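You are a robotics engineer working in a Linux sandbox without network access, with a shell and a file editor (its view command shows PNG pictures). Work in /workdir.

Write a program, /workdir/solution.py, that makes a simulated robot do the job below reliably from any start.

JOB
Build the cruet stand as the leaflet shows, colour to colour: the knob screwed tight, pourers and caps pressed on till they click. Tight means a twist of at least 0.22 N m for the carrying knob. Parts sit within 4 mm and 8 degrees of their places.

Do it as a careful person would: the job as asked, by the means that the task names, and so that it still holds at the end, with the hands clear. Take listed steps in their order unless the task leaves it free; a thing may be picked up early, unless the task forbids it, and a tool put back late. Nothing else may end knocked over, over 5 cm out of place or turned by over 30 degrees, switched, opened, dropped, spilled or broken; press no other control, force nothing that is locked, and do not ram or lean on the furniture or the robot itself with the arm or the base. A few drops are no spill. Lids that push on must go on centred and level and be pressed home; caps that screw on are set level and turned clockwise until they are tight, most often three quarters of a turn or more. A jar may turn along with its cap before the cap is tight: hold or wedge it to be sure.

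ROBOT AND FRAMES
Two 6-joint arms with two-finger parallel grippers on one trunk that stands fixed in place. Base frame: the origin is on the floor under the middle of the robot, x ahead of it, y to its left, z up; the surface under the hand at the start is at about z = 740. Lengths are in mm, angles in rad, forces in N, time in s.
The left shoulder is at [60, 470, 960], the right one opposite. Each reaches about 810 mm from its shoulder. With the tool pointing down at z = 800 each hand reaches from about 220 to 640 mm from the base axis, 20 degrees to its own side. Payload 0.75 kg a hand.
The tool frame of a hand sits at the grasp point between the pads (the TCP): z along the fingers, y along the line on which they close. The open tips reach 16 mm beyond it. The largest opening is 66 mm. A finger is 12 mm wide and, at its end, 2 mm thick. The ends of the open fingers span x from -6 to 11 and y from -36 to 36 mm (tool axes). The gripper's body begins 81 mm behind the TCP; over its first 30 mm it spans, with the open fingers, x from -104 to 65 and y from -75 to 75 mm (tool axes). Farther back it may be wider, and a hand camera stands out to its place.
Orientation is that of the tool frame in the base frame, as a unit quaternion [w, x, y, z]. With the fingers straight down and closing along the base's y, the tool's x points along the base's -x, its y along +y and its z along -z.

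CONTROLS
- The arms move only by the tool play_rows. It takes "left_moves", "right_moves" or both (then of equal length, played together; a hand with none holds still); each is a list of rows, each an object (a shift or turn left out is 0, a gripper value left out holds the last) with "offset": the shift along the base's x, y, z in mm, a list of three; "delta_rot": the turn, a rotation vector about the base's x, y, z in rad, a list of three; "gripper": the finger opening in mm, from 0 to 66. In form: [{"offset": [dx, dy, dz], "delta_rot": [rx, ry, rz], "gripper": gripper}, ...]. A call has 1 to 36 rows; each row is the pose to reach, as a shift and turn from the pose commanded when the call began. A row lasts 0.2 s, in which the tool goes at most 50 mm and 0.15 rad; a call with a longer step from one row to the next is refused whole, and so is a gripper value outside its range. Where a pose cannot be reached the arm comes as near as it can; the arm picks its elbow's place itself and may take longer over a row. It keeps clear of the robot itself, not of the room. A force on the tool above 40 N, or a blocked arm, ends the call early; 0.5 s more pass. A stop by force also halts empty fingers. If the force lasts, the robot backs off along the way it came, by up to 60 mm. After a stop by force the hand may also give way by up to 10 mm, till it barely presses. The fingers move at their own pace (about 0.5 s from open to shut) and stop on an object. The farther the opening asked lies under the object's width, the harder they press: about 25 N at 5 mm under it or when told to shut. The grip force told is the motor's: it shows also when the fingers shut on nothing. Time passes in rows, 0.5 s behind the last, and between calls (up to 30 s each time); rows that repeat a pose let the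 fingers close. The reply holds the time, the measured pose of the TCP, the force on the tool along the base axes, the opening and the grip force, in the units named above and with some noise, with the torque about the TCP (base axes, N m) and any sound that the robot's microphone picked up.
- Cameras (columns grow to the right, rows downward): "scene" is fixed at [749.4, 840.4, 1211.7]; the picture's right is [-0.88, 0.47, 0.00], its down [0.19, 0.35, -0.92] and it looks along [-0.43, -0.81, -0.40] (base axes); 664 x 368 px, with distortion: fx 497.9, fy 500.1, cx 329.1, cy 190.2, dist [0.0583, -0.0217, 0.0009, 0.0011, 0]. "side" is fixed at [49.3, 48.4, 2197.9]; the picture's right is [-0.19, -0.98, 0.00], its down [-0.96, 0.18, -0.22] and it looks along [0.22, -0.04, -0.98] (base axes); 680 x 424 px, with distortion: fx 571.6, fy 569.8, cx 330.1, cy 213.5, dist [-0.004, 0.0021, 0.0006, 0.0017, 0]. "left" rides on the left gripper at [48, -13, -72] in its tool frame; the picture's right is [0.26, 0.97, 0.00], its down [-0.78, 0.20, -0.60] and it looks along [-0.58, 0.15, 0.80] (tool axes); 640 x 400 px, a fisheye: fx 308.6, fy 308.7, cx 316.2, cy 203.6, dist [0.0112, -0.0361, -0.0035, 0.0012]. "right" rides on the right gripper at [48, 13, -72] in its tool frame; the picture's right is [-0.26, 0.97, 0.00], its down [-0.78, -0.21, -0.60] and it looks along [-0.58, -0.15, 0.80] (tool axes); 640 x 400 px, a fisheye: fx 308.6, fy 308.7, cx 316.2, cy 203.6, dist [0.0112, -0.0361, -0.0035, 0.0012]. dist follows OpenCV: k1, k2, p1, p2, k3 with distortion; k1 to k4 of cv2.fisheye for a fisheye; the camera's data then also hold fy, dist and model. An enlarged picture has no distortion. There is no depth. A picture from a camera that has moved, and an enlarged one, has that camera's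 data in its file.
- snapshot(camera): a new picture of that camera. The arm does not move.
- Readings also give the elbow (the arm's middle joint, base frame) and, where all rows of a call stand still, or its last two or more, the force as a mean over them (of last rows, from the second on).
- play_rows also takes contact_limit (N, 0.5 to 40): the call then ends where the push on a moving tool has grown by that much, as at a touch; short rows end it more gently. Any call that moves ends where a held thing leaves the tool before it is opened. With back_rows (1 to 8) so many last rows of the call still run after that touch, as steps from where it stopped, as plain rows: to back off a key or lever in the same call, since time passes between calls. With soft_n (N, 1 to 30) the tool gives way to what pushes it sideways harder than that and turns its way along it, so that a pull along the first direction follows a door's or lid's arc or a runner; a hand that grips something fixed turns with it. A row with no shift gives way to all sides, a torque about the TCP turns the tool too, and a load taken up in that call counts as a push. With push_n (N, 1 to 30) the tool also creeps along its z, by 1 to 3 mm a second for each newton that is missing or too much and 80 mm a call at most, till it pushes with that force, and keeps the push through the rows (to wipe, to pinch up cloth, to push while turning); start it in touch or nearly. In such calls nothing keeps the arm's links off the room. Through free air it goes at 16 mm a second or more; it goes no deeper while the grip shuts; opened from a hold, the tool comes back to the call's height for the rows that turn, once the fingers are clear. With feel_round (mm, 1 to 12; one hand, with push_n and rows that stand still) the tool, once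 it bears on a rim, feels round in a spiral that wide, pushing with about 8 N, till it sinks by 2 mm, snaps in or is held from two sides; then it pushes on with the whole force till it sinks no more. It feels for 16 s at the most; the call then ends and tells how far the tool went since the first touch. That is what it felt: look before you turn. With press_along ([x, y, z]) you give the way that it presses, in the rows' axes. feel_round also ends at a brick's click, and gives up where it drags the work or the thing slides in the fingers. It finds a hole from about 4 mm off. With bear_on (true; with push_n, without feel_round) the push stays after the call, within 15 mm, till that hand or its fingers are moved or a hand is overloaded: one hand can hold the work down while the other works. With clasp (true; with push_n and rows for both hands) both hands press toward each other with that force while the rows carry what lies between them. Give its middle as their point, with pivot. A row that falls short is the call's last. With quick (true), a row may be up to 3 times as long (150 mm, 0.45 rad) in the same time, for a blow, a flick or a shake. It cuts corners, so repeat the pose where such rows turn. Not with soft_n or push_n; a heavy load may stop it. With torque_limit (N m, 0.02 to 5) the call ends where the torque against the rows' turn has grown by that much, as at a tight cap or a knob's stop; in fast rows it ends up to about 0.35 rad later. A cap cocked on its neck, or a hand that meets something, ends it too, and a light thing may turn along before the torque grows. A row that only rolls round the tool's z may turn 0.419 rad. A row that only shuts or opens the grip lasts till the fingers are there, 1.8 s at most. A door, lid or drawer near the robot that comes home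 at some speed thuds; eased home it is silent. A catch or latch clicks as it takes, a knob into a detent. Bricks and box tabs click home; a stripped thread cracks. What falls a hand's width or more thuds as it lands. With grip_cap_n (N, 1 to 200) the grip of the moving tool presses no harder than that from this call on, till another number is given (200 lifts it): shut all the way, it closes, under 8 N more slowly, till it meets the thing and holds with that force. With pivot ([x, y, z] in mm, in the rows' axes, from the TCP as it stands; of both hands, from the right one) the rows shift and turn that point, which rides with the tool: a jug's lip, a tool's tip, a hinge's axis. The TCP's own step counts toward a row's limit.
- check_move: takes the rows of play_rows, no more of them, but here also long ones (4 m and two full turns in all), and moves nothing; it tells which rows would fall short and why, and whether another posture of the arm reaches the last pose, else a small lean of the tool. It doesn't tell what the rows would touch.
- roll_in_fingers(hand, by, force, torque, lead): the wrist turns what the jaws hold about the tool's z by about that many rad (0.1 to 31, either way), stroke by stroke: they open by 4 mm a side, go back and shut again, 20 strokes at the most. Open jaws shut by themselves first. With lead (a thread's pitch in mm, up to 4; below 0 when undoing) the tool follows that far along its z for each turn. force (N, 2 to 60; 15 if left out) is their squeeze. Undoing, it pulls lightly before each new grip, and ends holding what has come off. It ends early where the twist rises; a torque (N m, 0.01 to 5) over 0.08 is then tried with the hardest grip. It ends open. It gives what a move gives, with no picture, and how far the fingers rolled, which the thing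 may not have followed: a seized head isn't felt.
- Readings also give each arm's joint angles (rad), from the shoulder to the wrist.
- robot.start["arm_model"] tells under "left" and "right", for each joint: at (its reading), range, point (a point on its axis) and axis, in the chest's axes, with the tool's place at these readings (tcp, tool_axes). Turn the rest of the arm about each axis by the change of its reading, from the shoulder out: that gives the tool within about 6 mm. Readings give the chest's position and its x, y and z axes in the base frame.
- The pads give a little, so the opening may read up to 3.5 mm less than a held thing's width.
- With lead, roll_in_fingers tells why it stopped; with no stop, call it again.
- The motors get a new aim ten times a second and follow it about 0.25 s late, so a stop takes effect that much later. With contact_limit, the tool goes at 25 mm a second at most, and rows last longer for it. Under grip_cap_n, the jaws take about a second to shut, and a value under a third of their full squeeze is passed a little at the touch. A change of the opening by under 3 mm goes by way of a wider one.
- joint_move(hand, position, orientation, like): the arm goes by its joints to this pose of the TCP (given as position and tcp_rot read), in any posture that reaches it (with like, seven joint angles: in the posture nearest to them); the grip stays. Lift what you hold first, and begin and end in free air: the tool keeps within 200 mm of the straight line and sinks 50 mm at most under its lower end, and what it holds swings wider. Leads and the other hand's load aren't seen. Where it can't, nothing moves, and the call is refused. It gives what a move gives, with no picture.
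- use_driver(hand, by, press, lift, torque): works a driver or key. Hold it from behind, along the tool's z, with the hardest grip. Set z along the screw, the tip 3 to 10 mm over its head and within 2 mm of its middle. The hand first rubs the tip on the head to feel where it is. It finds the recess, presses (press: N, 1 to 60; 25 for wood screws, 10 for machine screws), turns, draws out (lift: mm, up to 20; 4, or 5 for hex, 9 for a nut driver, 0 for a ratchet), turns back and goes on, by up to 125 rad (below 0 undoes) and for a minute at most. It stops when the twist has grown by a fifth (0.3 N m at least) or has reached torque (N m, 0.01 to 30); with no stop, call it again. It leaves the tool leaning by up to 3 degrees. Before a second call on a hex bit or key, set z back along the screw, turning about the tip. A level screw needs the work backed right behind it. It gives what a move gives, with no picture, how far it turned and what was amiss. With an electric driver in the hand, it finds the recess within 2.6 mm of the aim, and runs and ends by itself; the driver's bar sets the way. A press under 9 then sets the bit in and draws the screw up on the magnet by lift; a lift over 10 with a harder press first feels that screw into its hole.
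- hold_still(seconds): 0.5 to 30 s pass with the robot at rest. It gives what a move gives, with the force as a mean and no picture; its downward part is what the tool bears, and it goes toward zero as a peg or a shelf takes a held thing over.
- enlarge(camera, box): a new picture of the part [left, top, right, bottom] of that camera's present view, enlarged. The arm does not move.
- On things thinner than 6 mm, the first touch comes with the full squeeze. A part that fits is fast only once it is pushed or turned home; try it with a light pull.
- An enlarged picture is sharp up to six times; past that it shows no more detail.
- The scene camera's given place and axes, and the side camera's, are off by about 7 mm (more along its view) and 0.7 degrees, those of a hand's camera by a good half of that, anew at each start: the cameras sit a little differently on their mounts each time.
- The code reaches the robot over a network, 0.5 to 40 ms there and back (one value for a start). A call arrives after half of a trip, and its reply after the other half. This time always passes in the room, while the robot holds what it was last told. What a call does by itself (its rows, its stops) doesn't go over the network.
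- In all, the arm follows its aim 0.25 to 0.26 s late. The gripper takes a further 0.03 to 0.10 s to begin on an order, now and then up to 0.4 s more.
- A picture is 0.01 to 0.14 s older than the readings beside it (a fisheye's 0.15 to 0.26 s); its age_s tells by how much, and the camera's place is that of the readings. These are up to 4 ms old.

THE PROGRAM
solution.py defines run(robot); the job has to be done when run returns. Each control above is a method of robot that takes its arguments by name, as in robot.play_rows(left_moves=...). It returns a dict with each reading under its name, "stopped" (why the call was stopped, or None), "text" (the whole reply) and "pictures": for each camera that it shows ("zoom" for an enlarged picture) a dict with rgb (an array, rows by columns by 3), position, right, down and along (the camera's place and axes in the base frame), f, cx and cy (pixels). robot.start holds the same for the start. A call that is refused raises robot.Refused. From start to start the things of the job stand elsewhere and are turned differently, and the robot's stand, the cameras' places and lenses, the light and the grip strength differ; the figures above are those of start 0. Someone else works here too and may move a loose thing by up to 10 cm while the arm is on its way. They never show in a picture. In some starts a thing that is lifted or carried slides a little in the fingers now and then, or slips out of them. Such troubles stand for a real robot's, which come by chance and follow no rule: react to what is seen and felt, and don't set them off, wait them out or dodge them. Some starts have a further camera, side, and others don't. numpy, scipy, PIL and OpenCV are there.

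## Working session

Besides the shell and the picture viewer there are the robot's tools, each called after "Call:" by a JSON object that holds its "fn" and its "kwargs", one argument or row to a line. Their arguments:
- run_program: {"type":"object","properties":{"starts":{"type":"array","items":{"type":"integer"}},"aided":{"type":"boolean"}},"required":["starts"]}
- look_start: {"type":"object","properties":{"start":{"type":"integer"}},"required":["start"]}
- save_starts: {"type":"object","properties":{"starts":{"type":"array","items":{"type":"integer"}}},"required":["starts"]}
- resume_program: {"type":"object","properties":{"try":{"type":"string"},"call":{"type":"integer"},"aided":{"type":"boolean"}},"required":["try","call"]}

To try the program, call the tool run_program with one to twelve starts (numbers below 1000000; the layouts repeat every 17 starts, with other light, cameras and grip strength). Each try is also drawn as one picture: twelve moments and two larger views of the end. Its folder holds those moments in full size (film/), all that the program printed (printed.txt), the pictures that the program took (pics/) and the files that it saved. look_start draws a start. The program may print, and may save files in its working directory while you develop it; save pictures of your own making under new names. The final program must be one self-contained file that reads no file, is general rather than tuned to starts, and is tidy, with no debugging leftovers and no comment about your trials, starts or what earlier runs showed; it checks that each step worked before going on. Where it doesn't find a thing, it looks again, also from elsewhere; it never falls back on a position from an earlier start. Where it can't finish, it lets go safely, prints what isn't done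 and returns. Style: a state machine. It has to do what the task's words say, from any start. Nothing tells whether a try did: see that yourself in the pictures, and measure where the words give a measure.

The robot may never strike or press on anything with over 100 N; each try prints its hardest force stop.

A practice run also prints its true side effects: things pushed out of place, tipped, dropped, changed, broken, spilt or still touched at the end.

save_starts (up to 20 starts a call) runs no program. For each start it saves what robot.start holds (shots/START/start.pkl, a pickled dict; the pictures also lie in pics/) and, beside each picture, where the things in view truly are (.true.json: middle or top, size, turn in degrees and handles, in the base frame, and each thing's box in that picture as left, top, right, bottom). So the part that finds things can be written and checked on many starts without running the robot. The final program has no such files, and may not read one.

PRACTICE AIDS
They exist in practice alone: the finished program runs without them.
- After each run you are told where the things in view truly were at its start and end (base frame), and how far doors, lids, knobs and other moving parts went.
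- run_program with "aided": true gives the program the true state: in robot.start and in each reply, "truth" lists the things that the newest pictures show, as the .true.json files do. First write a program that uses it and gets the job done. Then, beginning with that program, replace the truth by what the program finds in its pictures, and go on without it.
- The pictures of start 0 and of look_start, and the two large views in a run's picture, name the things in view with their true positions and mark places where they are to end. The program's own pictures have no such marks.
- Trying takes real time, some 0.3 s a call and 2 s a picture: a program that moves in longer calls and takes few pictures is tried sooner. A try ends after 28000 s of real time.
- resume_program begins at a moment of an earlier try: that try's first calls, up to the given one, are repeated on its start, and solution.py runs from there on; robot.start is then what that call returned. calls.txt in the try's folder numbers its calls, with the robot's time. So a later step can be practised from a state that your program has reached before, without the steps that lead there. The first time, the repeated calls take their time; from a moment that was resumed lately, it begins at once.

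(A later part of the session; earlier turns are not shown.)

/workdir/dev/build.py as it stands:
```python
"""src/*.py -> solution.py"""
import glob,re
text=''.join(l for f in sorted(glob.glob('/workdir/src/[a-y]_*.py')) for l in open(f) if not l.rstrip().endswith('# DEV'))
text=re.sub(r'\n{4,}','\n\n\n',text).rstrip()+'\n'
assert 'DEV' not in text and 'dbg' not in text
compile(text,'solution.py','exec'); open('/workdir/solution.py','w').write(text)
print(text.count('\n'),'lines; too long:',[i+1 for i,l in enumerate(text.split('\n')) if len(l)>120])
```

```bash
cd /workdir && export OMP_NUM_THREADS=1 OPENBLAS_NUM_THREADS=1 && python dev/build.py && python -m py_compile solution.py && wc -l solution.py && grep -n -i -E "DEV|dbg|debug|truth|pickle|open\(" solution.py | head -20; df -h /workdir | tail -1
```

```text
2521 lines; too long: []
2521 solution.py
/dev/vda        252G   28G   55G  34% /
```

Call:
{"fn": "run_program", "kwargs": {
  "starts": [301,302,303,304,305,306,307,308,309,310,311,312]
}}

```text
start 301: the program ran to its end; ended at 1233 s after 894 calls; force stops 0; side effects: none; picture: runs/030_start301/film.png
truly, at the start (base frame, mm): cruet stand middle [499.0, -74.0, 823.0], turned -2.0 degrees; olive oil cruet middle [461.0, 304.0, 810.0], turned -136.0 degrees; sesame oil cruet middle [348.0, -133.0, 802.0], turned -80.0 degrees; wine vinegar cruet middle [594.0, 281.0, 810.0], turned 56.0 degrees; cider vinegar cruet middle [445.0, 141.0, 810.0], turned 168.0 degrees; beech column middle [516.0, 195.0, 799.0], turned -90.0 degrees; neck guard middle [575.0, -412.0, 756.0], turned 15.0 degrees; beech collar middle [444.0, 60.0, 752.0], turned -160.0 degrees; brass washer middle [371.0, 195.0, 757.0], turned -90.0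 degrees; carrying knob middle [342.0, 301.0, 782.0], turned -94.0 degrees; green pourer middle [338.0, -307.0, 776.0], turned -41.0 degrees; yellow pourer middle [427.0, -396.0, 776.0], turned -158.0 degrees; red pourer middle [298.0, -423.0, 768.0], turned -142.0 degrees; blue pourer middle [284.0, -482.0, 768.0], turned 39.0 degrees; green dust cap middle [358.0, -207.0, 757.0], turned -173.0 degrees; yellow dust cap middle [334.0, -515.0, 747.0], turned -165.0 degrees
truly, at the end (base frame, mm): cruet stand middle [499.0, -74.0, 823.0], turned -2.0 degrees; olive oil cruet middle [439.0, -71.0, 820.0], turned 106.0 degrees; sesame oil cruet middle [496.0, -135.0, 820.0], turned -85.0 degrees; wine vinegar cruet middle [559.0, -77.0, 820.0], turned 62.0 degrees; cider vinegar cruet middle [501.0, -13.0, 820.0], turned -127.0 degrees; beech column middle [499.0, -74.0, 809.0], turned 137.0 degrees; neck guard middle [499.0, -74.0, 869.0], turned 88.0 degrees; beech collar middle [499.0, -74.0, 883.0], turned -84.0 degrees; brass washer middle [499.0, -74.0, 890.0], turned 177.0 degrees; carrying knob middle [499.0, -74.0, 925.0], turned -12.0 degrees; green pourer middle [439.0, -71.0, 895.0], turned 75.0 degrees; yellow pourer middle [496.0, -135.0, 895.0], turned -31.0 degrees; red pourer middle [559.0, -77.0, 895.0], turned 159.0 degrees; blue pourer middle [501.0, -13.0, 895.0], turned 177.0 degrees; green dust cap middle [439.0, -71.0, 920.0], turned -165.0 degrees; yellow dust cap middle [496.0, -135.0, 920.0], turned 5.0 degrees
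The yellow cruet is in its place.
The red cruet is in its place.
The green cruet is in its place.
The blue cruet is in its place.
The column is in its place.
The guard is in its place.
The collar is in its place.
The washer is in its place.
The knob has taken a twist of 0.37 N m.
The knob is in its place.
The red pourer is in its place.
The blue pourer is in its place.
The yellow pourer is in its place.
The green pourer is in its place.
The red cap is in its place.
The blue cap is in its place.
The yellow cap is in its place.
The green cap is in its place.

start 302: the program ran to its end; ended at 1303 s after 942 calls; force stops 0; side effects: none; picture: runs/030_start302/film.png
truly, at the start (base frame, mm): cruet stand middle [428.0, 30.0, 823.0], turned -91.0 degrees; olive oil cruet middle [753.0, 280.0, 802.0], turned 51.0 degrees; sesame oil cruet middle [580.0, 85.0, 802.0], turned -58.0 degrees; wine vinegar cruet middle [594.0, 459.0, 802.0], turned 171.0 degrees; cider vinegar cruet middle [586.0, -17.0, 802.0], turned -13.0 degrees; beech column middle [516.0, 295.0, 799.0], turned -90.0 degrees; neck guard middle [534.0, -200.0, 756.0], turned -90.0 degrees; beech collar middle [626.0, 386.0, 752.0], turned 57.0 degrees; brass washer middle [371.0, 295.0, 757.0], turned -90.0 degrees; carrying knob middle [442.0, 407.0, 782.0], turned -128.0 degrees; green pourer middle [502.0, -322.0, 776.0], turned -32.0 degrees; yellow pourer middle [436.0, -401.0, 768.0], turned -179.0 degrees; red pourer middle [445.0, -314.0, 776.0], turned 62.0 degrees; blue pourer middle [354.0, -237.0, 776.0], turned 82.0 degrees; green dust cap middle [293.0, -232.0, 749.0], turned 107.0 degrees; yellow dust cap middle [309.0, -102.0, 749.0], turned 99.0 degrees
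truly, at the end (base frame, mm): cruet stand middle [428.0, 30.0, 823.0], turned -91.0 degrees; olive oil cruet middle [727.0, 200.0, 767.0], turned -23.0 degrees; sesame oil cruet middle [368.0, 31.0, 820.0], turned -10.0 degrees; wine vinegar cruet middle [427.0, -29.0, 820.0], turned 104.0 degrees; cider vinegar cruet middle [487.0, 29.0, 820.0], turned 18.0 degrees; beech column middle [516.0, 295.0, 799.0], turned -90.0 degrees; neck guard middle [534.0, -200.0, 756.0], turned -90.0 degrees; beech collar middle [626.0, 386.0, 752.0], turned 57.0 degrees; brass washer middle [371.0, 295.0, 757.0], turned -90.0 degrees; carrying knob middle [442.0, 407.0, 782.0], turned -128.0 degrees; green pourer middle [502.0, -322.0, 776.0], turned -32.0 degrees; yellow pourer middle [436.0, -401.0, 768.0], turned -179.0 degrees; red pourer middle [445.0, -314.0, 776.0], turned 62.0 degrees; blue pourer middle [354.0, -237.0, 776.0], turned 82.0 degrees; green dust cap middle [293.0, -232.0, 749.0], turned 107.0 degrees; yellow dust cap middle [309.0, -102.0, 749.0], turned 99.0 degrees
The red cruet is in its place.
The blue cruet is in its place.
The yellow cruet is in its place.
Setback: stopped in row 9 (left hand): the held thing left the tool; the commanded pose is now the measured one
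Setback: the fingers missed the green cruet
Setback: no free way for the left arm
Setback: no hand can take hold of the green cruet
Setback: no free way for the left arm
Setback: no hand can take hold of the green cruet
Setback: the green cruet is not to be seen
Setback: no free way for the left arm
Setback: no hand can take hold of the green cruet
Setback: no hand can take hold of the green cruet
Setback: no hand can take hold of the green cruet
Setback: no hand can take hold of the green cruet
Setback: no hand can take hold of the green cruet
Not done: green cruet, column, guard, collar, washer, knob, green pourer, yellow pourer, red pourer, blue pourer, green cap, yellow cap, red cap, blue cap (no hand can take hold of the green cruet).

start 303: the program ran to its end; ended at 1281 s after 920 calls; force stops 0; side effects: none; picture: runs/030_start303/film.png
truly, at the start (base frame, mm): cruet stand middle [439.0, -70.0, 823.0], turned 7.0 degrees; olive oil cruet middle [489.0, 305.0, 810.0], turned 8.0 degrees; sesame oil cruet middle [368.0, 411.0, 764.0], turned 0.0 degrees; wine vinegar cruet middle [477.0, 85.0, 810.0], turned 14.0 degrees; cider vinegar cruet middle [617.0, -115.0, 802.0], turned 4.0 degrees; beech column middle [516.0, 195.0, 799.0], turned -90.0 degrees; neck guard middle [534.0, -300.0, 756.0], turned -90.0 degrees; beech collar middle [443.0, 196.0, 754.0], turned -141.0 degrees; brass washer middle [371.0, 195.0, 757.0], turned -90.0 degrees; carrying knob middle [579.0, 82.0, 782.0], turned -171.0 degrees; green pourer middle [291.0, -195.0, 768.0], turned -83.0 degrees; yellow pourer middle [281.0, -39.0, 768.0], turned -160.0 degrees; red pourer middle [302.0, -298.0, 768.0], turned 72.0 degrees; blue pourer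 middle [367.0, -363.0, 776.0], turned 55.0 degrees; green dust cap middle [472.0, -439.0, 757.0], turned 123.0 degrees; yellow dust cap middle [309.0, -240.0, 747.0], turned -86.0 degrees
truly, at the end (base frame, mm): cruet stand middle [483.0, -100.0, 823.0], turned 12.0 degrees; olive oil cruet middle [423.0, -111.0, 820.0], turned -116.0 degrees; sesame oil cruet middle [494.0, -158.0, 820.0], turned -73.0 degrees; wine vinegar cruet middle [541.0, -88.0, 820.0], turned -73.0 degrees; cider vinegar cruet middle [470.0, -41.0, 820.0], turned -95.0 degrees; beech column middle [483.0, -99.0, 809.0], turned 160.0 degrees; neck guard middle [483.0, -99.0, 869.0], turned -79.0 degrees; beech collar middle [483.0, -100.0, 883.0], turned 138.0 degrees; brass washer middle [483.0, -100.0, 890.0], turned 165.0 degrees; carrying knob middle [483.0, -100.0, 925.0], turned 108.0 degrees; green pourer middle [423.0, -111.0, 895.0], turned 30.0 degrees; yellow pourer middle [494.0, -158.0, 895.0], turned 97.0 degrees; red pourer middle [541.0, -88.0, 895.0], turned -14.0 degrees; blue pourer middle [470.0, -41.0, 895.0], turned -81.0 degrees; green dust cap middle [423.0, -111.0, 920.0], turned 158.0 degrees; yellow dust cap middle [494.0, -158.0, 920.0], turned -100.0 degrees
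Setback: the yellow cruet cannot be put on as it is held
The yellow cruet is in its place.
The red cruet is in its place.
The green cruet is in its place.
The blue cruet is in its place.
The column is in its place.
The guard is in its place.
The collar is in its place.
The washer is in its place.
The knob has taken a twist of 0.41 N m.
The knob is in its place.
The red pourer is in its place.
The blue pourer is in its place.
The yellow pourer is in its place.
The green pourer is in its place.
The red cap is in its place.
The blue cap is in its place.
The yellow cap is in its place.
The green cap is in its place.

start 304: the program ran to its end; ended at 1336 s after 945 calls; force stops 0; side effects: none; picture: runs/030_start304/film.png
truly, at the start (base frame, mm): cruet stand middle [502.0, 12.0, 823.0], turned -88.0 degrees; olive oil cruet middle [499.0, 349.0, 810.0], turned 171.0 degrees; sesame oil cruet middle [398.0, 176.0, 810.0], turned 25.0 degrees; wine vinegar cruet middle [707.0, 358.0, 764.0], turned -92.0 degrees; cider vinegar cruet middle [531.0, 179.0, 810.0], turned -90.0 degrees; beech column middle [516.0, 295.0, 799.0], turned -90.0 degrees; neck guard middle [534.0, -200.0, 756.0], turned -90.0 degrees; beech collar middle [406.0, 421.0, 754.0], turned -65.0 degrees; brass washer middle [371.0, 295.0, 757.0], turned -90.0 degrees; carrying knob middle [424.0, 322.0, 782.0], turned -143.0 degrees; green pourer middle [456.0, -408.0, 768.0], turned 2.0 degrees; yellow pourer middle [335.0, 14.0, 768.0], turned -175.0 degrees; red pourer middle [298.0, -284.0, 768.0], turned -88.0 degrees; blue pourer middle [325.0, 61.0, 768.0], turned -33.0 degrees; green dust cap middle [330.0, -233.0, 757.0], turned -45.0 degrees; yellow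 dust cap middle [341.0, -165.0, 757.0], turned 150.0 degrees
truly, at the end (base frame, mm): cruet stand middle [502.0, 12.0, 823.0], turned -88.0 degrees; olive oil cruet middle [500.0, 72.0, 820.0], turned -157.0 degrees; sesame oil cruet middle [442.0, 11.0, 820.0], turned 71.0 degrees; wine vinegar cruet middle [504.0, -48.0, 820.0], turned 20.0 degrees; cider vinegar cruet middle [562.0, 13.0, 820.0], turned 127.0 degrees; beech column middle [502.0, 12.0, 809.0], turned -77.0 degrees; neck guard middle [502.0, 12.0, 869.0], turned 1.0 degrees; beech collar middle [502.0, 12.0, 883.0], turned 120.0 degrees; brass washer middle [502.0, 12.0, 890.0], turned 131.0 degrees; carrying knob middle [502.0, 12.0, 925.0], turned -98.0 degrees; green pourer middle [500.0, 72.0, 895.0], turned -135.0 degrees; yellow pourer middle [442.0, 11.0, 895.0], turned -128.0 degrees; red pourer middle [504.0, -48.0, 895.0], turned 132.0 degrees; blue pourer middle [562.0, 13.0, 895.0], turned 10.0 degrees; green dust cap middle [500.0, 72.0, 920.0], turned 81.0 degrees; yellow dust cap middle [442.0, 11.0, 920.0], turned -156.0 degrees
The red cruet is in its place.
The blue cruet is in its place.
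The yellow cruet is in its place.
The green cruet is in its place.
The column is in its place.
The guard is in its place.
The collar is in its place.
The washer is in its place.
The knob has taken a twist of 0.36 N m.
The knob is in its place.
The green pourer is in its place.
The blue pourer is in its place.
The yellow pourer is in its place.
The red pourer is in its place.
The green cap is in its place.
The blue cap is in its place.
The yellow cap is in its place.
Setback: no free way for the right arm
The red cap is in its place.

start 305: the program ran to its end; ended at 1312 s after 922 calls; force stops 0; side effects: none; picture: runs/030_start305/film.png
truly, at the start (base frame, mm): cruet stand middle [474.0, 1.0, 823.0], turned -91.0 degrees; olive oil cruet middle [314.0, 356.0, 810.0], turned 141.0 degrees; sesame oil cruet middle [246.0, 210.0, 802.0], turned -66.0 degrees; wine vinegar cruet middle [540.0, 167.0, 810.0], turned 34.0 degrees; cider vinegar cruet middle [699.0, 334.0, 802.0], turned -115.0 degrees; beech column middle [466.0, 245.0, 799.0], turned -90.0 degrees; neck guard middle [484.0, -250.0, 756.0], turned -90.0 degrees; beech collar middle [391.0, 256.0, 754.0], turned -118.0 degrees; brass washer middle [321.0, 245.0, 757.0], turned -90.0 degrees; carrying knob middle [287.0, 104.0, 774.0], turned 18.0 degrees; green pourer middle [433.0, -443.0, 768.0], turned 70.0 degrees; yellow pourer middle [462.0, -390.0, 776.0], turned -49.0 degrees; red pourer middle [248.0, -372.0, 768.0], turned 89.0 degrees; blue pourer middle [326.0, -174.0, 776.0], turned 18.0 degrees; green dust cap middle [376.0, -536.0, 749.0], turned 140.0 degrees; yellow dust cap middle [334.0, -260.0, 757.0], turned -15.0 degrees
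truly, at the end (base frame, mm): cruet stand middle [473.0, 1.0, 823.0], turned -91.0 degrees; olive oil cruet middle [474.0, 60.0, 820.0], turned -156.0 degrees; sesame oil cruet middle [412.0, 2.0, 820.0], turned 110.0 degrees; wine vinegar cruet middle [471.0, -60.0, 820.0], turned -3.0 degrees; cider vinegar cruet middle [533.0, -2.0, 820.0], turned -153.0 degrees; beech column middle [473.0, 0.0, 809.0], turned -77.0 degrees; neck guard middle [473.0, 0.0, 869.0], turned -2.0 degrees; beech collar middle [473.0, 0.0, 883.0], turned -9.0 degrees; brass washer middle [473.0, 0.0, 890.0], turned 89.0 degrees; carrying knob middle [473.0, 1.0, 925.0], turned 87.0 degrees; green pourer middle [474.0, 60.0, 895.0], turned -52.0 degrees; yellow pourer middle [412.0, 2.0, 895.0], turned 89.0 degrees; red pourer middle [471.0, -60.0, 895.0], turned -40.0 degrees; blue pourer middle [533.0, -2.0, 895.0], turned -179.0 degrees; green dust cap middle [474.0, 60.0, 920.0], turned -16.0 degrees; yellow dust cap middle [412.0, 2.0, 920.0], turned -156.0 degrees
The red cruet is in its place.
The blue cruet is in its place.
The yellow cruet is in its place.
The green cruet is in its place.
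The column is in its place.
The guard is in its place.
The collar is in its place.
The washer is in its place.
The knob has taken a twist of 0.44 N m.
The knob is in its place.
The green pourer is in its place.
The blue pourer is in its place.
The yellow pourer is in its place.
The red pourer is in its place.
The green cap is in its place.
The blue cap is in its place.
The yellow cap is in its place.
The red cap is in its place.

start 306: the program ran to its end; ended at 1307 s after 907 calls; force stops 0; side effects: none; picture: runs/030_start306/film.png
truly, at the start (base frame, mm): cruet stand middle [436.0, 30.0, 823.0], turned -90.0 degrees; olive oil cruet middle [567.0, 406.0, 810.0], turned -167.0 degrees; sesame oil cruet middle [290.0, 372.0, 810.0], turned 30.0 degrees; wine vinegar cruet middle [486.0, 454.0, 802.0], turned -69.0 degrees; cider vinegar cruet middle [555.0, 245.0, 810.0], turned -159.0 degrees; beech column middle [466.0, 295.0, 799.0], turned -90.0 degrees; neck guard middle [491.0, -218.0, 756.0], turned -93.0 degrees; beech collar middle [275.0, 226.0, 754.0], turned -108.0 degrees; brass washer middle [321.0, 295.0, 757.0], turned -90.0 degrees; carrying knob middle [250.0, 97.0, 774.0], turned -106.0 degrees; green pourer middle [309.0, 53.0, 768.0], turned 175.0 degrees; yellow pourer middle [319.0, -250.0, 761.0], turned 116.0 degrees; red pourer middle [303.0, -369.0, 776.0], turned 47.0 degrees; blue pourer middle [302.0, -63.0, 768.0], turned -39.0 degrees; green dust cap middle [415.0, -359.0, 757.0], turned 57.0 degrees; yellow dust cap middle [246.0, -235.0, 749.0], turned 146.0 degrees
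truly, at the end (base frame, mm): cruet stand middle [436.0, 30.0, 823.0], turned -90.0 degrees; olive oil cruet middle [435.0, 90.0, 820.0], turned 156.0 degrees; sesame oil cruet middle [376.0, 30.0, 820.0], turned -152.0 degrees; wine vinegar cruet middle [435.0, -30.0, 820.0], turned 25.0 degrees; cider vinegar cruet middle [496.0, 29.0, 820.0], turned -166.0 degrees; beech column middle [436.0, 30.0, 809.0], turned -77.0 degrees; neck guard middle [436.0, 30.0, 869.0], turned -1.0 degrees; beech collar middle [436.0, 30.0, 883.0], turned -37.0 degrees; brass washer middle [436.0, 30.0, 890.0], turned 27.0 degrees; carrying knob middle [436.0, 30.0, 925.0], turned -29.0 degrees; green pourer middle [435.0, 90.0, 895.0], turned 116.0 degrees; yellow pourer middle [376.0, 30.0, 895.0], turned -92.0 degrees; red pourer middle [435.0, -30.0, 895.0], turned -74.0 degrees; blue pourer middle [496.0, 29.0, 895.0], turned -71.0 degrees; green dust cap middle [435.0, 90.0, 920.0], turned 177.0 degrees; yellow dust cap middle [376.0, 30.0, 920.0], turned 0.0 degrees
The red cruet is in its place.
The blue cruet is in its place.
The yellow cruet is in its place.
The green cruet is in its place.
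The column is in its place.
The guard is in its place.
The collar is in its place.
The washer is in its place.
The knob has taken a twist of 0.48 N m.
The knob is in its place.
The green pourer is in its place.
The blue pourer is in its place.
The yellow pourer is in its place.
The red pourer is in its place.
The green cap is in its place.
The blue cap is in its place.
The yellow cap is in its place.
The red cap is in its place.

start 307: the program ran to its end; ended at 1381 s after 960 calls; force stops 0; side effects: none; picture: runs/030_start307/film.png
truly, at the start (base frame, mm): cruet stand middle [513.0, 20.0, 823.0], turned -8.0 degrees; olive oil cruet middle [496.0, 464.0, 802.0], turned 67.0 degrees; sesame oil cruet middle [295.0, 231.0, 802.0], turned 53.0 degrees; wine vinegar cruet middle [609.0, 407.0, 810.0], turned -128.0 degrees; cider vinegar cruet middle [489.0, 229.0, 810.0], turned 24.0 degrees; beech column middle [516.0, 295.0, 799.0], turned -90.0 degrees; neck guard middle [534.0, -200.0, 756.0], turned -90.0 degrees; beech collar middle [333.0, 90.0, 746.0], turned 33.0 degrees; brass washer middle [371.0, 295.0, 757.0], turned -90.0 degrees; carrying knob middle [381.0, 415.0, 782.0], turned 50.0 degrees; green pourer middle [486.0, -380.0, 768.0], turned -69.0 degrees; yellow pourer middle [302.0, -78.0, 768.0], turned -150.0 degrees; red pourer middle [301.0, -382.0, 768.0], turned -130.0 degrees; blue pourer middle [290.0, -273.0, 768.0], turned 45.0 degrees; green dust cap middle [403.0, -122.0, 757.0], turned -39.0 degrees; yellow dust cap middle [369.0, -389.0, 749.0], turned 107.0 degrees
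truly, at the end (base frame, mm): cruet stand middle [514.0, 18.0, 823.0], turned -9.0 degrees; olive oil cruet middle [455.0, 28.0, 820.0], turned 95.0 degrees; sesame oil cruet middle [505.0, -41.0, 821.0], turned -155.0 degrees; wine vinegar cruet middle [574.0, 9.0, 820.0], turned 72.0 degrees; cider vinegar cruet middle [523.0, 78.0, 820.0], turned -13.0 degrees; beech column middle [514.0, 18.0, 809.0], turned -7.0 degrees; neck guard middle [513.0, 19.0, 869.0], turned -9.0 degrees; beech collar middle [514.0, 18.0, 883.0], turned 121.0 degrees; brass washer middle [514.0, 18.0, 890.0], turned 130.0 degrees; carrying knob middle [514.0, 18.0, 925.0], turned -138.0 degrees; green pourer middle [455.0, 28.0, 895.0], turned -111.0 degrees; yellow pourer middle [504.0, -41.0, 895.0], turned -87.0 degrees; red pourer middle [574.0, 9.0, 895.0], turned 141.0 degrees; blue pourer middle [523.0, 78.0, 895.0], turned 173.0 degrees; green dust cap middle [455.0, 28.0, 920.0], turned 93.0 degrees; yellow dust cap middle [504.0, -41.0, 920.0], turned 12.0 degrees
The red cruet is in its place.
The yellow cruet is in its place.
The blue cruet is in its place.
The green cruet is in its place.
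The column is in its place.
The guard is in its place.
The collar is in its place.
The washer is in its place.
The knob has taken a twist of 0.43 N m.
The knob is in its place.
The blue pourer is in its place.
The red pourer is in its place.
The green pourer is in its place.
The yellow pourer is in its place.
The blue cap is in its place.
The red cap is in its place.
The green cap is in its place.
The yellow cap is in its place.

start 308: the program ran to its end; ended at 1579 s after 1119 calls; force stops 0; side effects: none; picture: runs/030_start308/film.png
truly, at the start (base frame, mm): cruet stand middle [447.0, -52.0, 823.0], turned 88.0 degrees; olive oil cruet middle [367.0, 405.0, 764.0], turned 5.0 degrees; sesame oil cruet middle [490.0, 101.0, 810.0], turned 89.0 degrees; wine vinegar cruet middle [700.0, 312.0, 764.0], turned -90.0 degrees; cider vinegar cruet middle [547.0, 251.0, 810.0], turned 82.0 degrees; beech column middle [516.0, 195.0, 799.0], turned -90.0 degrees; neck guard middle [505.0, -326.0, 756.0], turned -2.0 degrees; beech collar middle [600.0, 158.0, 754.0], turned 97.0 degrees; brass washer middle [371.0, 195.0, 757.0], turned -90.0 degrees; carrying knob middle [596.0, -13.0, 774.0], turned 148.0 degrees; green pourer middle [365.0, -377.0, 776.0], turned 175.0 degrees; yellow pourer middle [295.0, -140.0, 768.0], turned -138.0 degrees; red pourer middle [283.0, -303.0, 768.0], turned 32.0 degrees; blue pourer middle [405.0, -500.0, 768.0], turned 164.0 degrees; green dust cap middle [317.0, -495.0, 749.0], turned 85.0 degrees; yellow dust cap middle [555.0, -490.0, 749.0], turned -3.0 degrees
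truly, at the end (base frame, mm): cruet stand middle [447.0, -52.0, 823.0], turned 87.0 degrees; olive oil cruet middle [444.0, -113.0, 820.0], turned -154.0 degrees; sesame oil cruet middle [507.0, -56.0, 820.0], turned -16.0 degrees; wine vinegar cruet middle [449.0, 8.0, 820.0], turned 150.0 degrees; cider vinegar cruet middle [386.0, -50.0, 820.0], turned 97.0 degrees; beech column middle [447.0, -52.0, 809.0], turned -93.0 degrees; neck guard middle [446.0, -53.0, 869.0], turned -3.0 degrees; beech collar middle [446.0, -52.0, 883.0], turned 110.0 degrees; brass washer middle [447.0, -53.0, 890.0], turned 2.0 degrees; carrying knob middle [447.0, -52.0, 925.0], turned 117.0 degrees; green pourer middle [444.0, -113.0, 895.0], turned 123.0 degrees; yellow pourer middle [507.0, -56.0, 895.0], turned 156.0 degrees; red pourer middle [449.0, 8.0, 895.0], turned -138.0 degrees; blue pourer middle [386.0, -50.0, 895.0], turned 101.0 degrees; green dust cap middle [444.0, -113.0, 920.0], turned 134.0 degrees; yellow dust cap middle [507.0, -56.0, 920.0], turned 8.0 degrees
The green cruet is in its place.
The yellow cruet is in its place.
The blue cruet is in its place.
The red cruet is in its place.
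The column is in its place.
Setback: the guard is not to be seen
The guard is in its place.
The collar is in its place.
The washer is in its place.
The knob has taken a twist of 0.69 N m.
The knob is in its place.
The red pourer is in its place.
The yellow pourer is in its place.
The blue pourer is in its place.
The green pourer is in its place.
The red cap is in its place.
Setback: no free way for the right arm
Setback: no free way for the right arm
The blue cap is in its place.
Setback: no free way for the right arm
Setback: no free way for the right arm
The green cap is in its place.
Setback: no free way for the right arm
Setback: no free way for the right arm
Setback: no free way for the right arm
The yellow cap is in its place.

start 309: the program ran to its end; ended at 1390 s after 953 calls; force stops 0; side effects: none; picture: runs/030_start309/film.png
truly, at the start (base frame, mm): cruet stand middle [459.0, -5.0, 823.0], turned -87.0 degrees; olive oil cruet middle [243.0, 352.0, 802.0], turned -87.0 degrees; sesame oil cruet middle [383.0, 229.0, 810.0], turned -114.0 degrees; wine vinegar cruet middle [539.0, 414.0, 802.0], turned -16.0 degrees; cider vinegar cruet middle [339.0, 345.0, 810.0], turned -159.0 degrees; beech column middle [466.0, 245.0, 799.0], turned -90.0 degrees; neck guard middle [484.0, -250.0, 756.0], turned -90.0 degrees; beech collar middle [507.0, 352.0, 754.0], turned 89.0 degrees; brass washer middle [321.0, 245.0, 757.0], turned -90.0 degrees; carrying knob middle [529.0, 275.0, 782.0], turned -98.0 degrees; green pourer middle [436.0, -406.0, 776.0], turned -26.0 degrees; yellow pourer middle [300.0, -183.0, 776.0], turned -62.0 degrees; red pourer middle [304.0, -484.0, 768.0], turned -6.0 degrees; blue pourer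 middle [303.0, -455.0, 761.0], turned 8.0 degrees; green dust cap middle [278.0, -333.0, 757.0], turned 57.0 degrees; yellow dust cap middle [451.0, -352.0, 757.0], turned -134.0 degrees
truly, at the end (base frame, mm): cruet stand middle [459.0, -5.0, 823.0], turned -87.0 degrees; olive oil cruet middle [457.0, 55.0, 820.0], turned -3.0 degrees; sesame oil cruet middle [400.0, -7.0, 820.0], turned -41.0 degrees; wine vinegar cruet middle [461.0, -65.0, 820.0], turned 53.0 degrees; cider vinegar cruet middle [519.0, -3.0, 820.0], turned -96.0 degrees; beech column middle [460.0, -5.0, 809.0], turned -72.0 degrees; neck guard middle [460.0, -5.0, 869.0], turned 2.0 degrees; beech collar middle [460.0, -5.0, 883.0], turned 85.0 degrees; brass washer middle [460.0, -5.0, 890.0], turned 109.0 degrees; carrying knob middle [459.0, -5.0, 925.0], turned -82.0 degrees; green pourer middle [457.0, 55.0, 895.0], turned -113.0 degrees; yellow pourer middle [400.0, -7.0, 895.0], turned -162.0 degrees; red pourer middle [461.0, -65.0, 895.0], turned -60.0 degrees; blue pourer middle [519.0, -3.0, 895.0], turned -158.0 degrees; green dust cap middle [457.0, 55.0, 920.0], turned 177.0 degrees; yellow dust cap middle [400.0, -7.0, 920.0], turned 106.0 degrees
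The red cruet is in its place.
The blue cruet is in its place.
The yellow cruet is in its place.
The green cruet is in its place.
The column is in its place.
The guard is in its place.
The collar is in its place.
The washer is in its place.
The knob has taken a twist of 0.41 N m.
The knob is in its place.
The green pourer is in its place.
The blue pourer is in its place.
The yellow pourer is in its place.
The red pourer is in its place.
The green cap is in its place.
The blue cap is in its place.
The yellow cap is in its place.
The red cap is in its place.

start 310: the program ran to its end; ended at 1295 s after 901 calls; force stops 0; side effects: none; picture: runs/030_start310/film.png
truly, at the start (base frame, mm): cruet stand middle [478.0, -23.0, 823.0], turned -92.0 degrees; olive oil cruet middle [440.0, 461.0, 764.0], turned 0.0 degrees; sesame oil cruet middle [437.0, 131.0, 810.0], turned -33.0 degrees; wine vinegar cruet middle [534.0, 197.0, 810.0], turned 66.0 degrees; cider vinegar cruet middle [516.0, 471.0, 764.0], turned -177.0 degrees; beech column middle [466.0, 245.0, 799.0], turned -90.0 degrees; neck guard middle [484.0, -250.0, 756.0], turned -90.0 degrees; beech collar middle [354.0, 384.0, 751.0], turned -38.0 degrees; brass washer middle [321.0, 245.0, 757.0], turned -90.0 degrees; carrying knob middle [248.0, 324.0, 774.0], turned -167.0 degrees; green pourer middle [278.0, -355.0, 776.0], turned -51.0 degrees; yellow pourer middle [276.0, 43.0, 768.0], turned 151.0 degrees; red pourer middle [453.0, -360.0, 776.0], turned 110.0 degrees; blue pourer middle [350.0, -304.0, 777.0], turned 135.0 degrees; green dust cap middle [258.0, -210.0, 747.0], turned -90.0 degrees; yellow dust cap middle [477.0, -445.0, 749.0], turned 34.0 degrees
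truly, at the end (base frame, mm): cruet stand middle [477.0, -24.0, 823.0], turned -92.0 degrees; olive oil cruet middle [479.0, 37.0, 820.0], turned -155.0 degrees; sesame oil cruet middle [416.0, -21.0, 820.0], turned -42.0 degrees; wine vinegar cruet middle [474.0, -84.0, 820.0], turned 155.0 degrees; cider vinegar cruet middle [537.0, -27.0, 820.0], turned 77.0 degrees; beech column middle [477.0, -24.0, 809.0], turned -73.0 degrees; neck guard middle [477.0, -24.0, 869.0], turned -2.0 degrees; beech collar middle [477.0, -24.0, 883.0], turned -139.0 degrees; brass washer middle [477.0, -24.0, 890.0], turned 70.0 degrees; carrying knob middle [477.0, -24.0, 925.0], turned -71.0 degrees; green pourer middle [479.0, 37.0, 895.0], turned 50.0 degrees; yellow pourer middle [416.0, -21.0, 895.0], turned -105.0 degrees; red pourer middle [474.0, -84.0, 895.0], turned -123.0 degrees; blue pourer middle [537.0, -27.0, 895.0], turned 78.0 degrees; green dust cap middle [479.0, 37.0, 920.0], turned 130.0 degrees; yellow dust cap middle [416.0, -21.0, 920.0], turned -75.0 degrees
The red cruet is in its place.
The blue cruet is in its place.
The yellow cruet is in its place.
The green cruet is in its place.
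The column is in its place.
The guard is in its place.
The collar is in its place.
The washer is in its place.
The knob has taken a twist of 0.35 N m.
The knob is in its place.
The green pourer is in its place.
The blue pourer is in its place.
The yellow pourer is in its place.
The red pourer is in its place.
The green cap is in its place.
The blue cap is in its place.
The yellow cap is in its place.
The red cap is in its place.

start 311: the program ran to its end; ended at 1291 s after 905 calls; force stops 0; side effects: none; picture: runs/030_start311/film.png
truly, at the start (base frame, mm): cruet stand middle [497.0, 0.0, 823.0], turned -93.0 degrees; olive oil cruet middle [386.0, 318.0, 810.0], turned 57.0 degrees; sesame oil cruet middle [592.0, 366.0, 810.0], turned 126.0 degrees; wine vinegar cruet middle [422.0, 413.0, 802.0], turned -112.0 degrees; cider vinegar cruet middle [603.0, 238.0, 810.0], turned -126.0 degrees; beech column middle [516.0, 245.0, 799.0], turned -90.0 degrees; neck guard middle [526.0, -212.0, 756.0], turned 174.0 degrees; beech collar middle [361.0, 201.0, 754.0], turned 91.0 degrees; brass washer middle [371.0, 245.0, 757.0], turned -90.0 degrees; carrying knob middle [510.0, 412.0, 774.0], turned 171.0 degrees; green pourer middle [435.0, -439.0, 768.0], turned 105.0 degrees; yellow pourer middle [296.0, -111.0, 768.0], turned 150.0 degrees; red pourer middle [514.0, -411.0, 776.0], turned 168.0 degrees; blue pourer middle [384.0, -454.0, 768.0], turned -20.0 degrees; green dust cap middle [356.0, -358.0, 757.0], turned 143.0 degrees; yellow dust cap middle [529.0, -506.0, 749.0], turned 96.0 degrees
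truly, at the end (base frame, mm): cruet stand middle [497.0, 0.0, 823.0], turned -93.0 degrees; olive oil cruet middle [500.0, 61.0, 820.0], turned 144.0 degrees; sesame oil cruet middle [437.0, 4.0, 820.0], turned 85.0 degrees; wine vinegar cruet middle [493.0, -60.0, 820.0], turned -16.0 degrees; cider vinegar cruet middle [556.0, -4.0, 820.0], turned 90.0 degrees; beech column middle [497.0, 0.0, 809.0], turned 2.0 degrees; neck guard middle [497.0, 0.0, 869.0], turned -93.0 degrees; beech collar middle [497.0, 0.0, 883.0], turned -60.0 degrees; brass washer middle [497.0, 0.0, 890.0], turned 95.0 degrees; carrying knob middle [497.0, 0.0, 925.0], turned -170.0 degrees; green pourer middle [500.0, 61.0, 895.0], turned -13.0 degrees; yellow pourer middle [437.0, 4.0, 895.0], turned 180.0 degrees; red pourer middle [493.0, -60.0, 895.0], turned -58.0 degrees; blue pourer middle [556.0, -4.0, 895.0], turned -82.0 degrees; green dust cap middle [500.0, 61.0, 920.0], turned -115.0 degrees; yellow dust cap middle [437.0, 4.0, 920.0], turned -134.0 degrees
The blue cruet is in its place.
The red cruet is in its place.
The green cruet is in its place.
The yellow cruet is in its place.
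Setback: the column is not to be seen
The column is in its place.
The guard is in its place.
The collar is in its place.
The washer is in its place.
The knob has taken a twist of 0.42 N m.
The knob is in its place.
The green pourer is in its place.
The blue pourer is in its place.
The yellow pourer is in its place.
The red pourer is in its place.
The green cap is in its place.
The blue cap is in its place.
The yellow cap is in its place.
The red cap is in its place.

start 312: the program ran to its end; ended at 1329 s after 912 calls; force stops 0; side effects: none; picture: runs/030_start312/film.png
truly, at the start (base frame, mm): cruet stand middle [486.0, 30.0, 823.0], turned -90.0 degrees; olive oil cruet middle [329.0, 458.0, 802.0], turned -27.0 degrees; sesame oil cruet middle [576.0, 363.0, 810.0], turned -116.0 degrees; wine vinegar cruet middle [424.0, 363.0, 810.0], turned -9.0 degrees; cider vinegar cruet middle [513.0, 198.0, 810.0], turned -89.0 degrees; beech column middle [516.0, 295.0, 799.0], turned -90.0 degrees; neck guard middle [534.0, -200.0, 756.0], turned -90.0 degrees; beech collar middle [434.0, 290.0, 754.0], turned 26.0 degrees; brass washer middle [371.0, 295.0, 757.0], turned -90.0 degrees; carrying knob middle [304.0, 169.0, 774.0], turned -32.0 degrees; green pourer middle [297.0, -218.0, 768.0], turned -150.0 degrees; yellow pourer middle [366.0, -58.0, 757.0], turned 16.0 degrees; red pourer middle [394.0, -361.0, 776.0], turned -59.0 degrees; blue pourer middle [355.0, -2.0, 768.0], turned -88.0 degrees; green dust cap middle [310.0, 67.0, 749.0], turned -109.0 degrees; yellow dust cap middle [504.0, -336.0, 757.0], turned 56.0 degrees
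truly, at the end (base frame, mm): cruet stand middle [486.0, 30.0, 823.0], turned -90.0 degrees; olive oil cruet middle [486.0, 91.0, 820.0], turned 23.0 degrees; sesame oil cruet middle [425.0, 30.0, 820.0], turned -152.0 degrees; wine vinegar cruet middle [486.0, -30.0, 820.0], turned 111.0 degrees; cider vinegar cruet middle [545.0, 30.0, 820.0], turned 148.0 degrees; beech column middle [486.0, 30.0, 809.0], turned -86.0 degrees; neck guard middle [486.0, 30.0, 869.0], turned -1.0 degrees; beech collar middle [486.0, 30.0, 883.0], turned 111.0 degrees; brass washer middle [486.0, 30.0, 890.0], turned 54.0 degrees; carrying knob middle [486.0, 30.0, 925.0], turned 32.0 degrees; green pourer middle [486.0, 91.0, 895.0], turned -166.0 degrees; yellow pourer middle [425.0, 30.0, 895.0], turned -41.0 degrees; red pourer middle [486.0, -30.0, 895.0], turned 84.0 degrees; blue pourer middle [545.0, 30.0, 895.0], turned -175.0 degrees; green dust cap middle [486.0, 91.0, 920.0], turned 71.0 degrees; yellow dust cap middle [425.0, 30.0, 920.0], turned 140.0 degrees
The red cruet is in its place.
The blue cruet is in its place.
The yellow cruet is in its place.
The green cruet is in its place.
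The column is in its place.
The guard is in its place.
The collar is in its place.
The washer is in its place.
The knob has taken a twist of 0.42 N m.
The knob is in its place.
The green pourer is in its place.
The blue pourer is in its place.
The yellow pourer is in its place.
The red pourer is in its place.
The green cap is in its place.
The blue cap is in its place.
The yellow cap is in its place.
The red cap is in its place.
```

View /workdir/runs/030_start302/film.png

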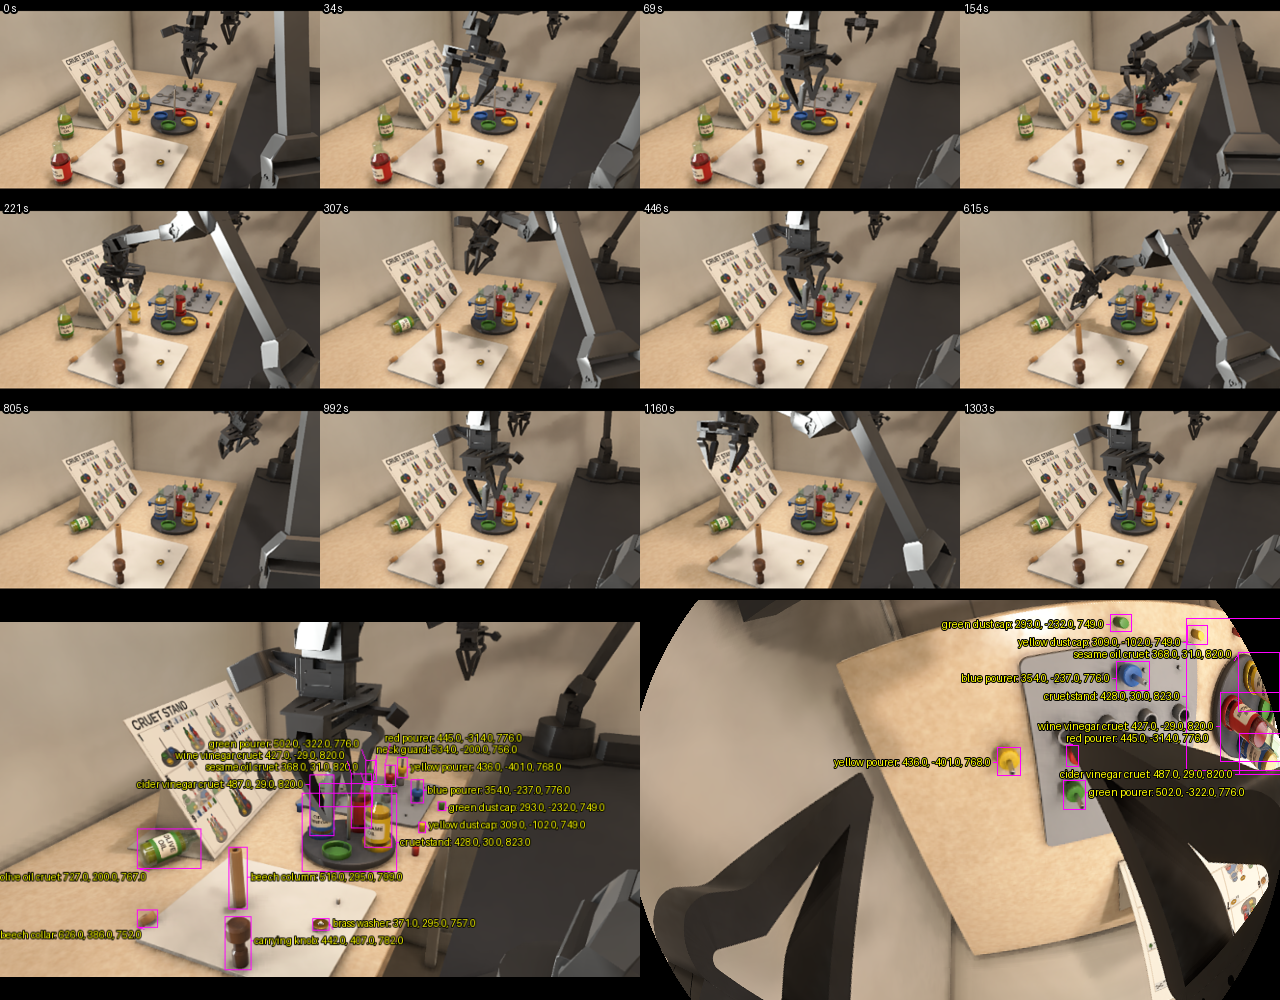

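```bash
cd /workdir && cp solution.py dev/built_030.py && cp -r src dev/src_030 && ls runs/030_start302 && ls runs/030_start302/film && ls runs/030_start302/pics | wc -l && wc -l src/*.py
```

```text
calls.txt
film
film.png
pics
printed.txt
solution.py
00_0s.png
01_34s.png
02_69s.png
03_154s.png
04_221s.png
05_307s.png
06_446s.png
07_615s.png
08_805s.png
09_992s.png
10_1160s.png
11_1303s.png
584
   108 src/a_head.py
   147 src/b_arm.py
   257 src/b_shapes.py
    67 src/b_zparts.py
   197 src/c_view.py
   122 src/c_zfit.py
   220 src/d_rig.py
   240 src/e_find.py
   106 src/f_scene.py
   426 src/g_plan.py
   663 src/h_job.py
  2553 total
```

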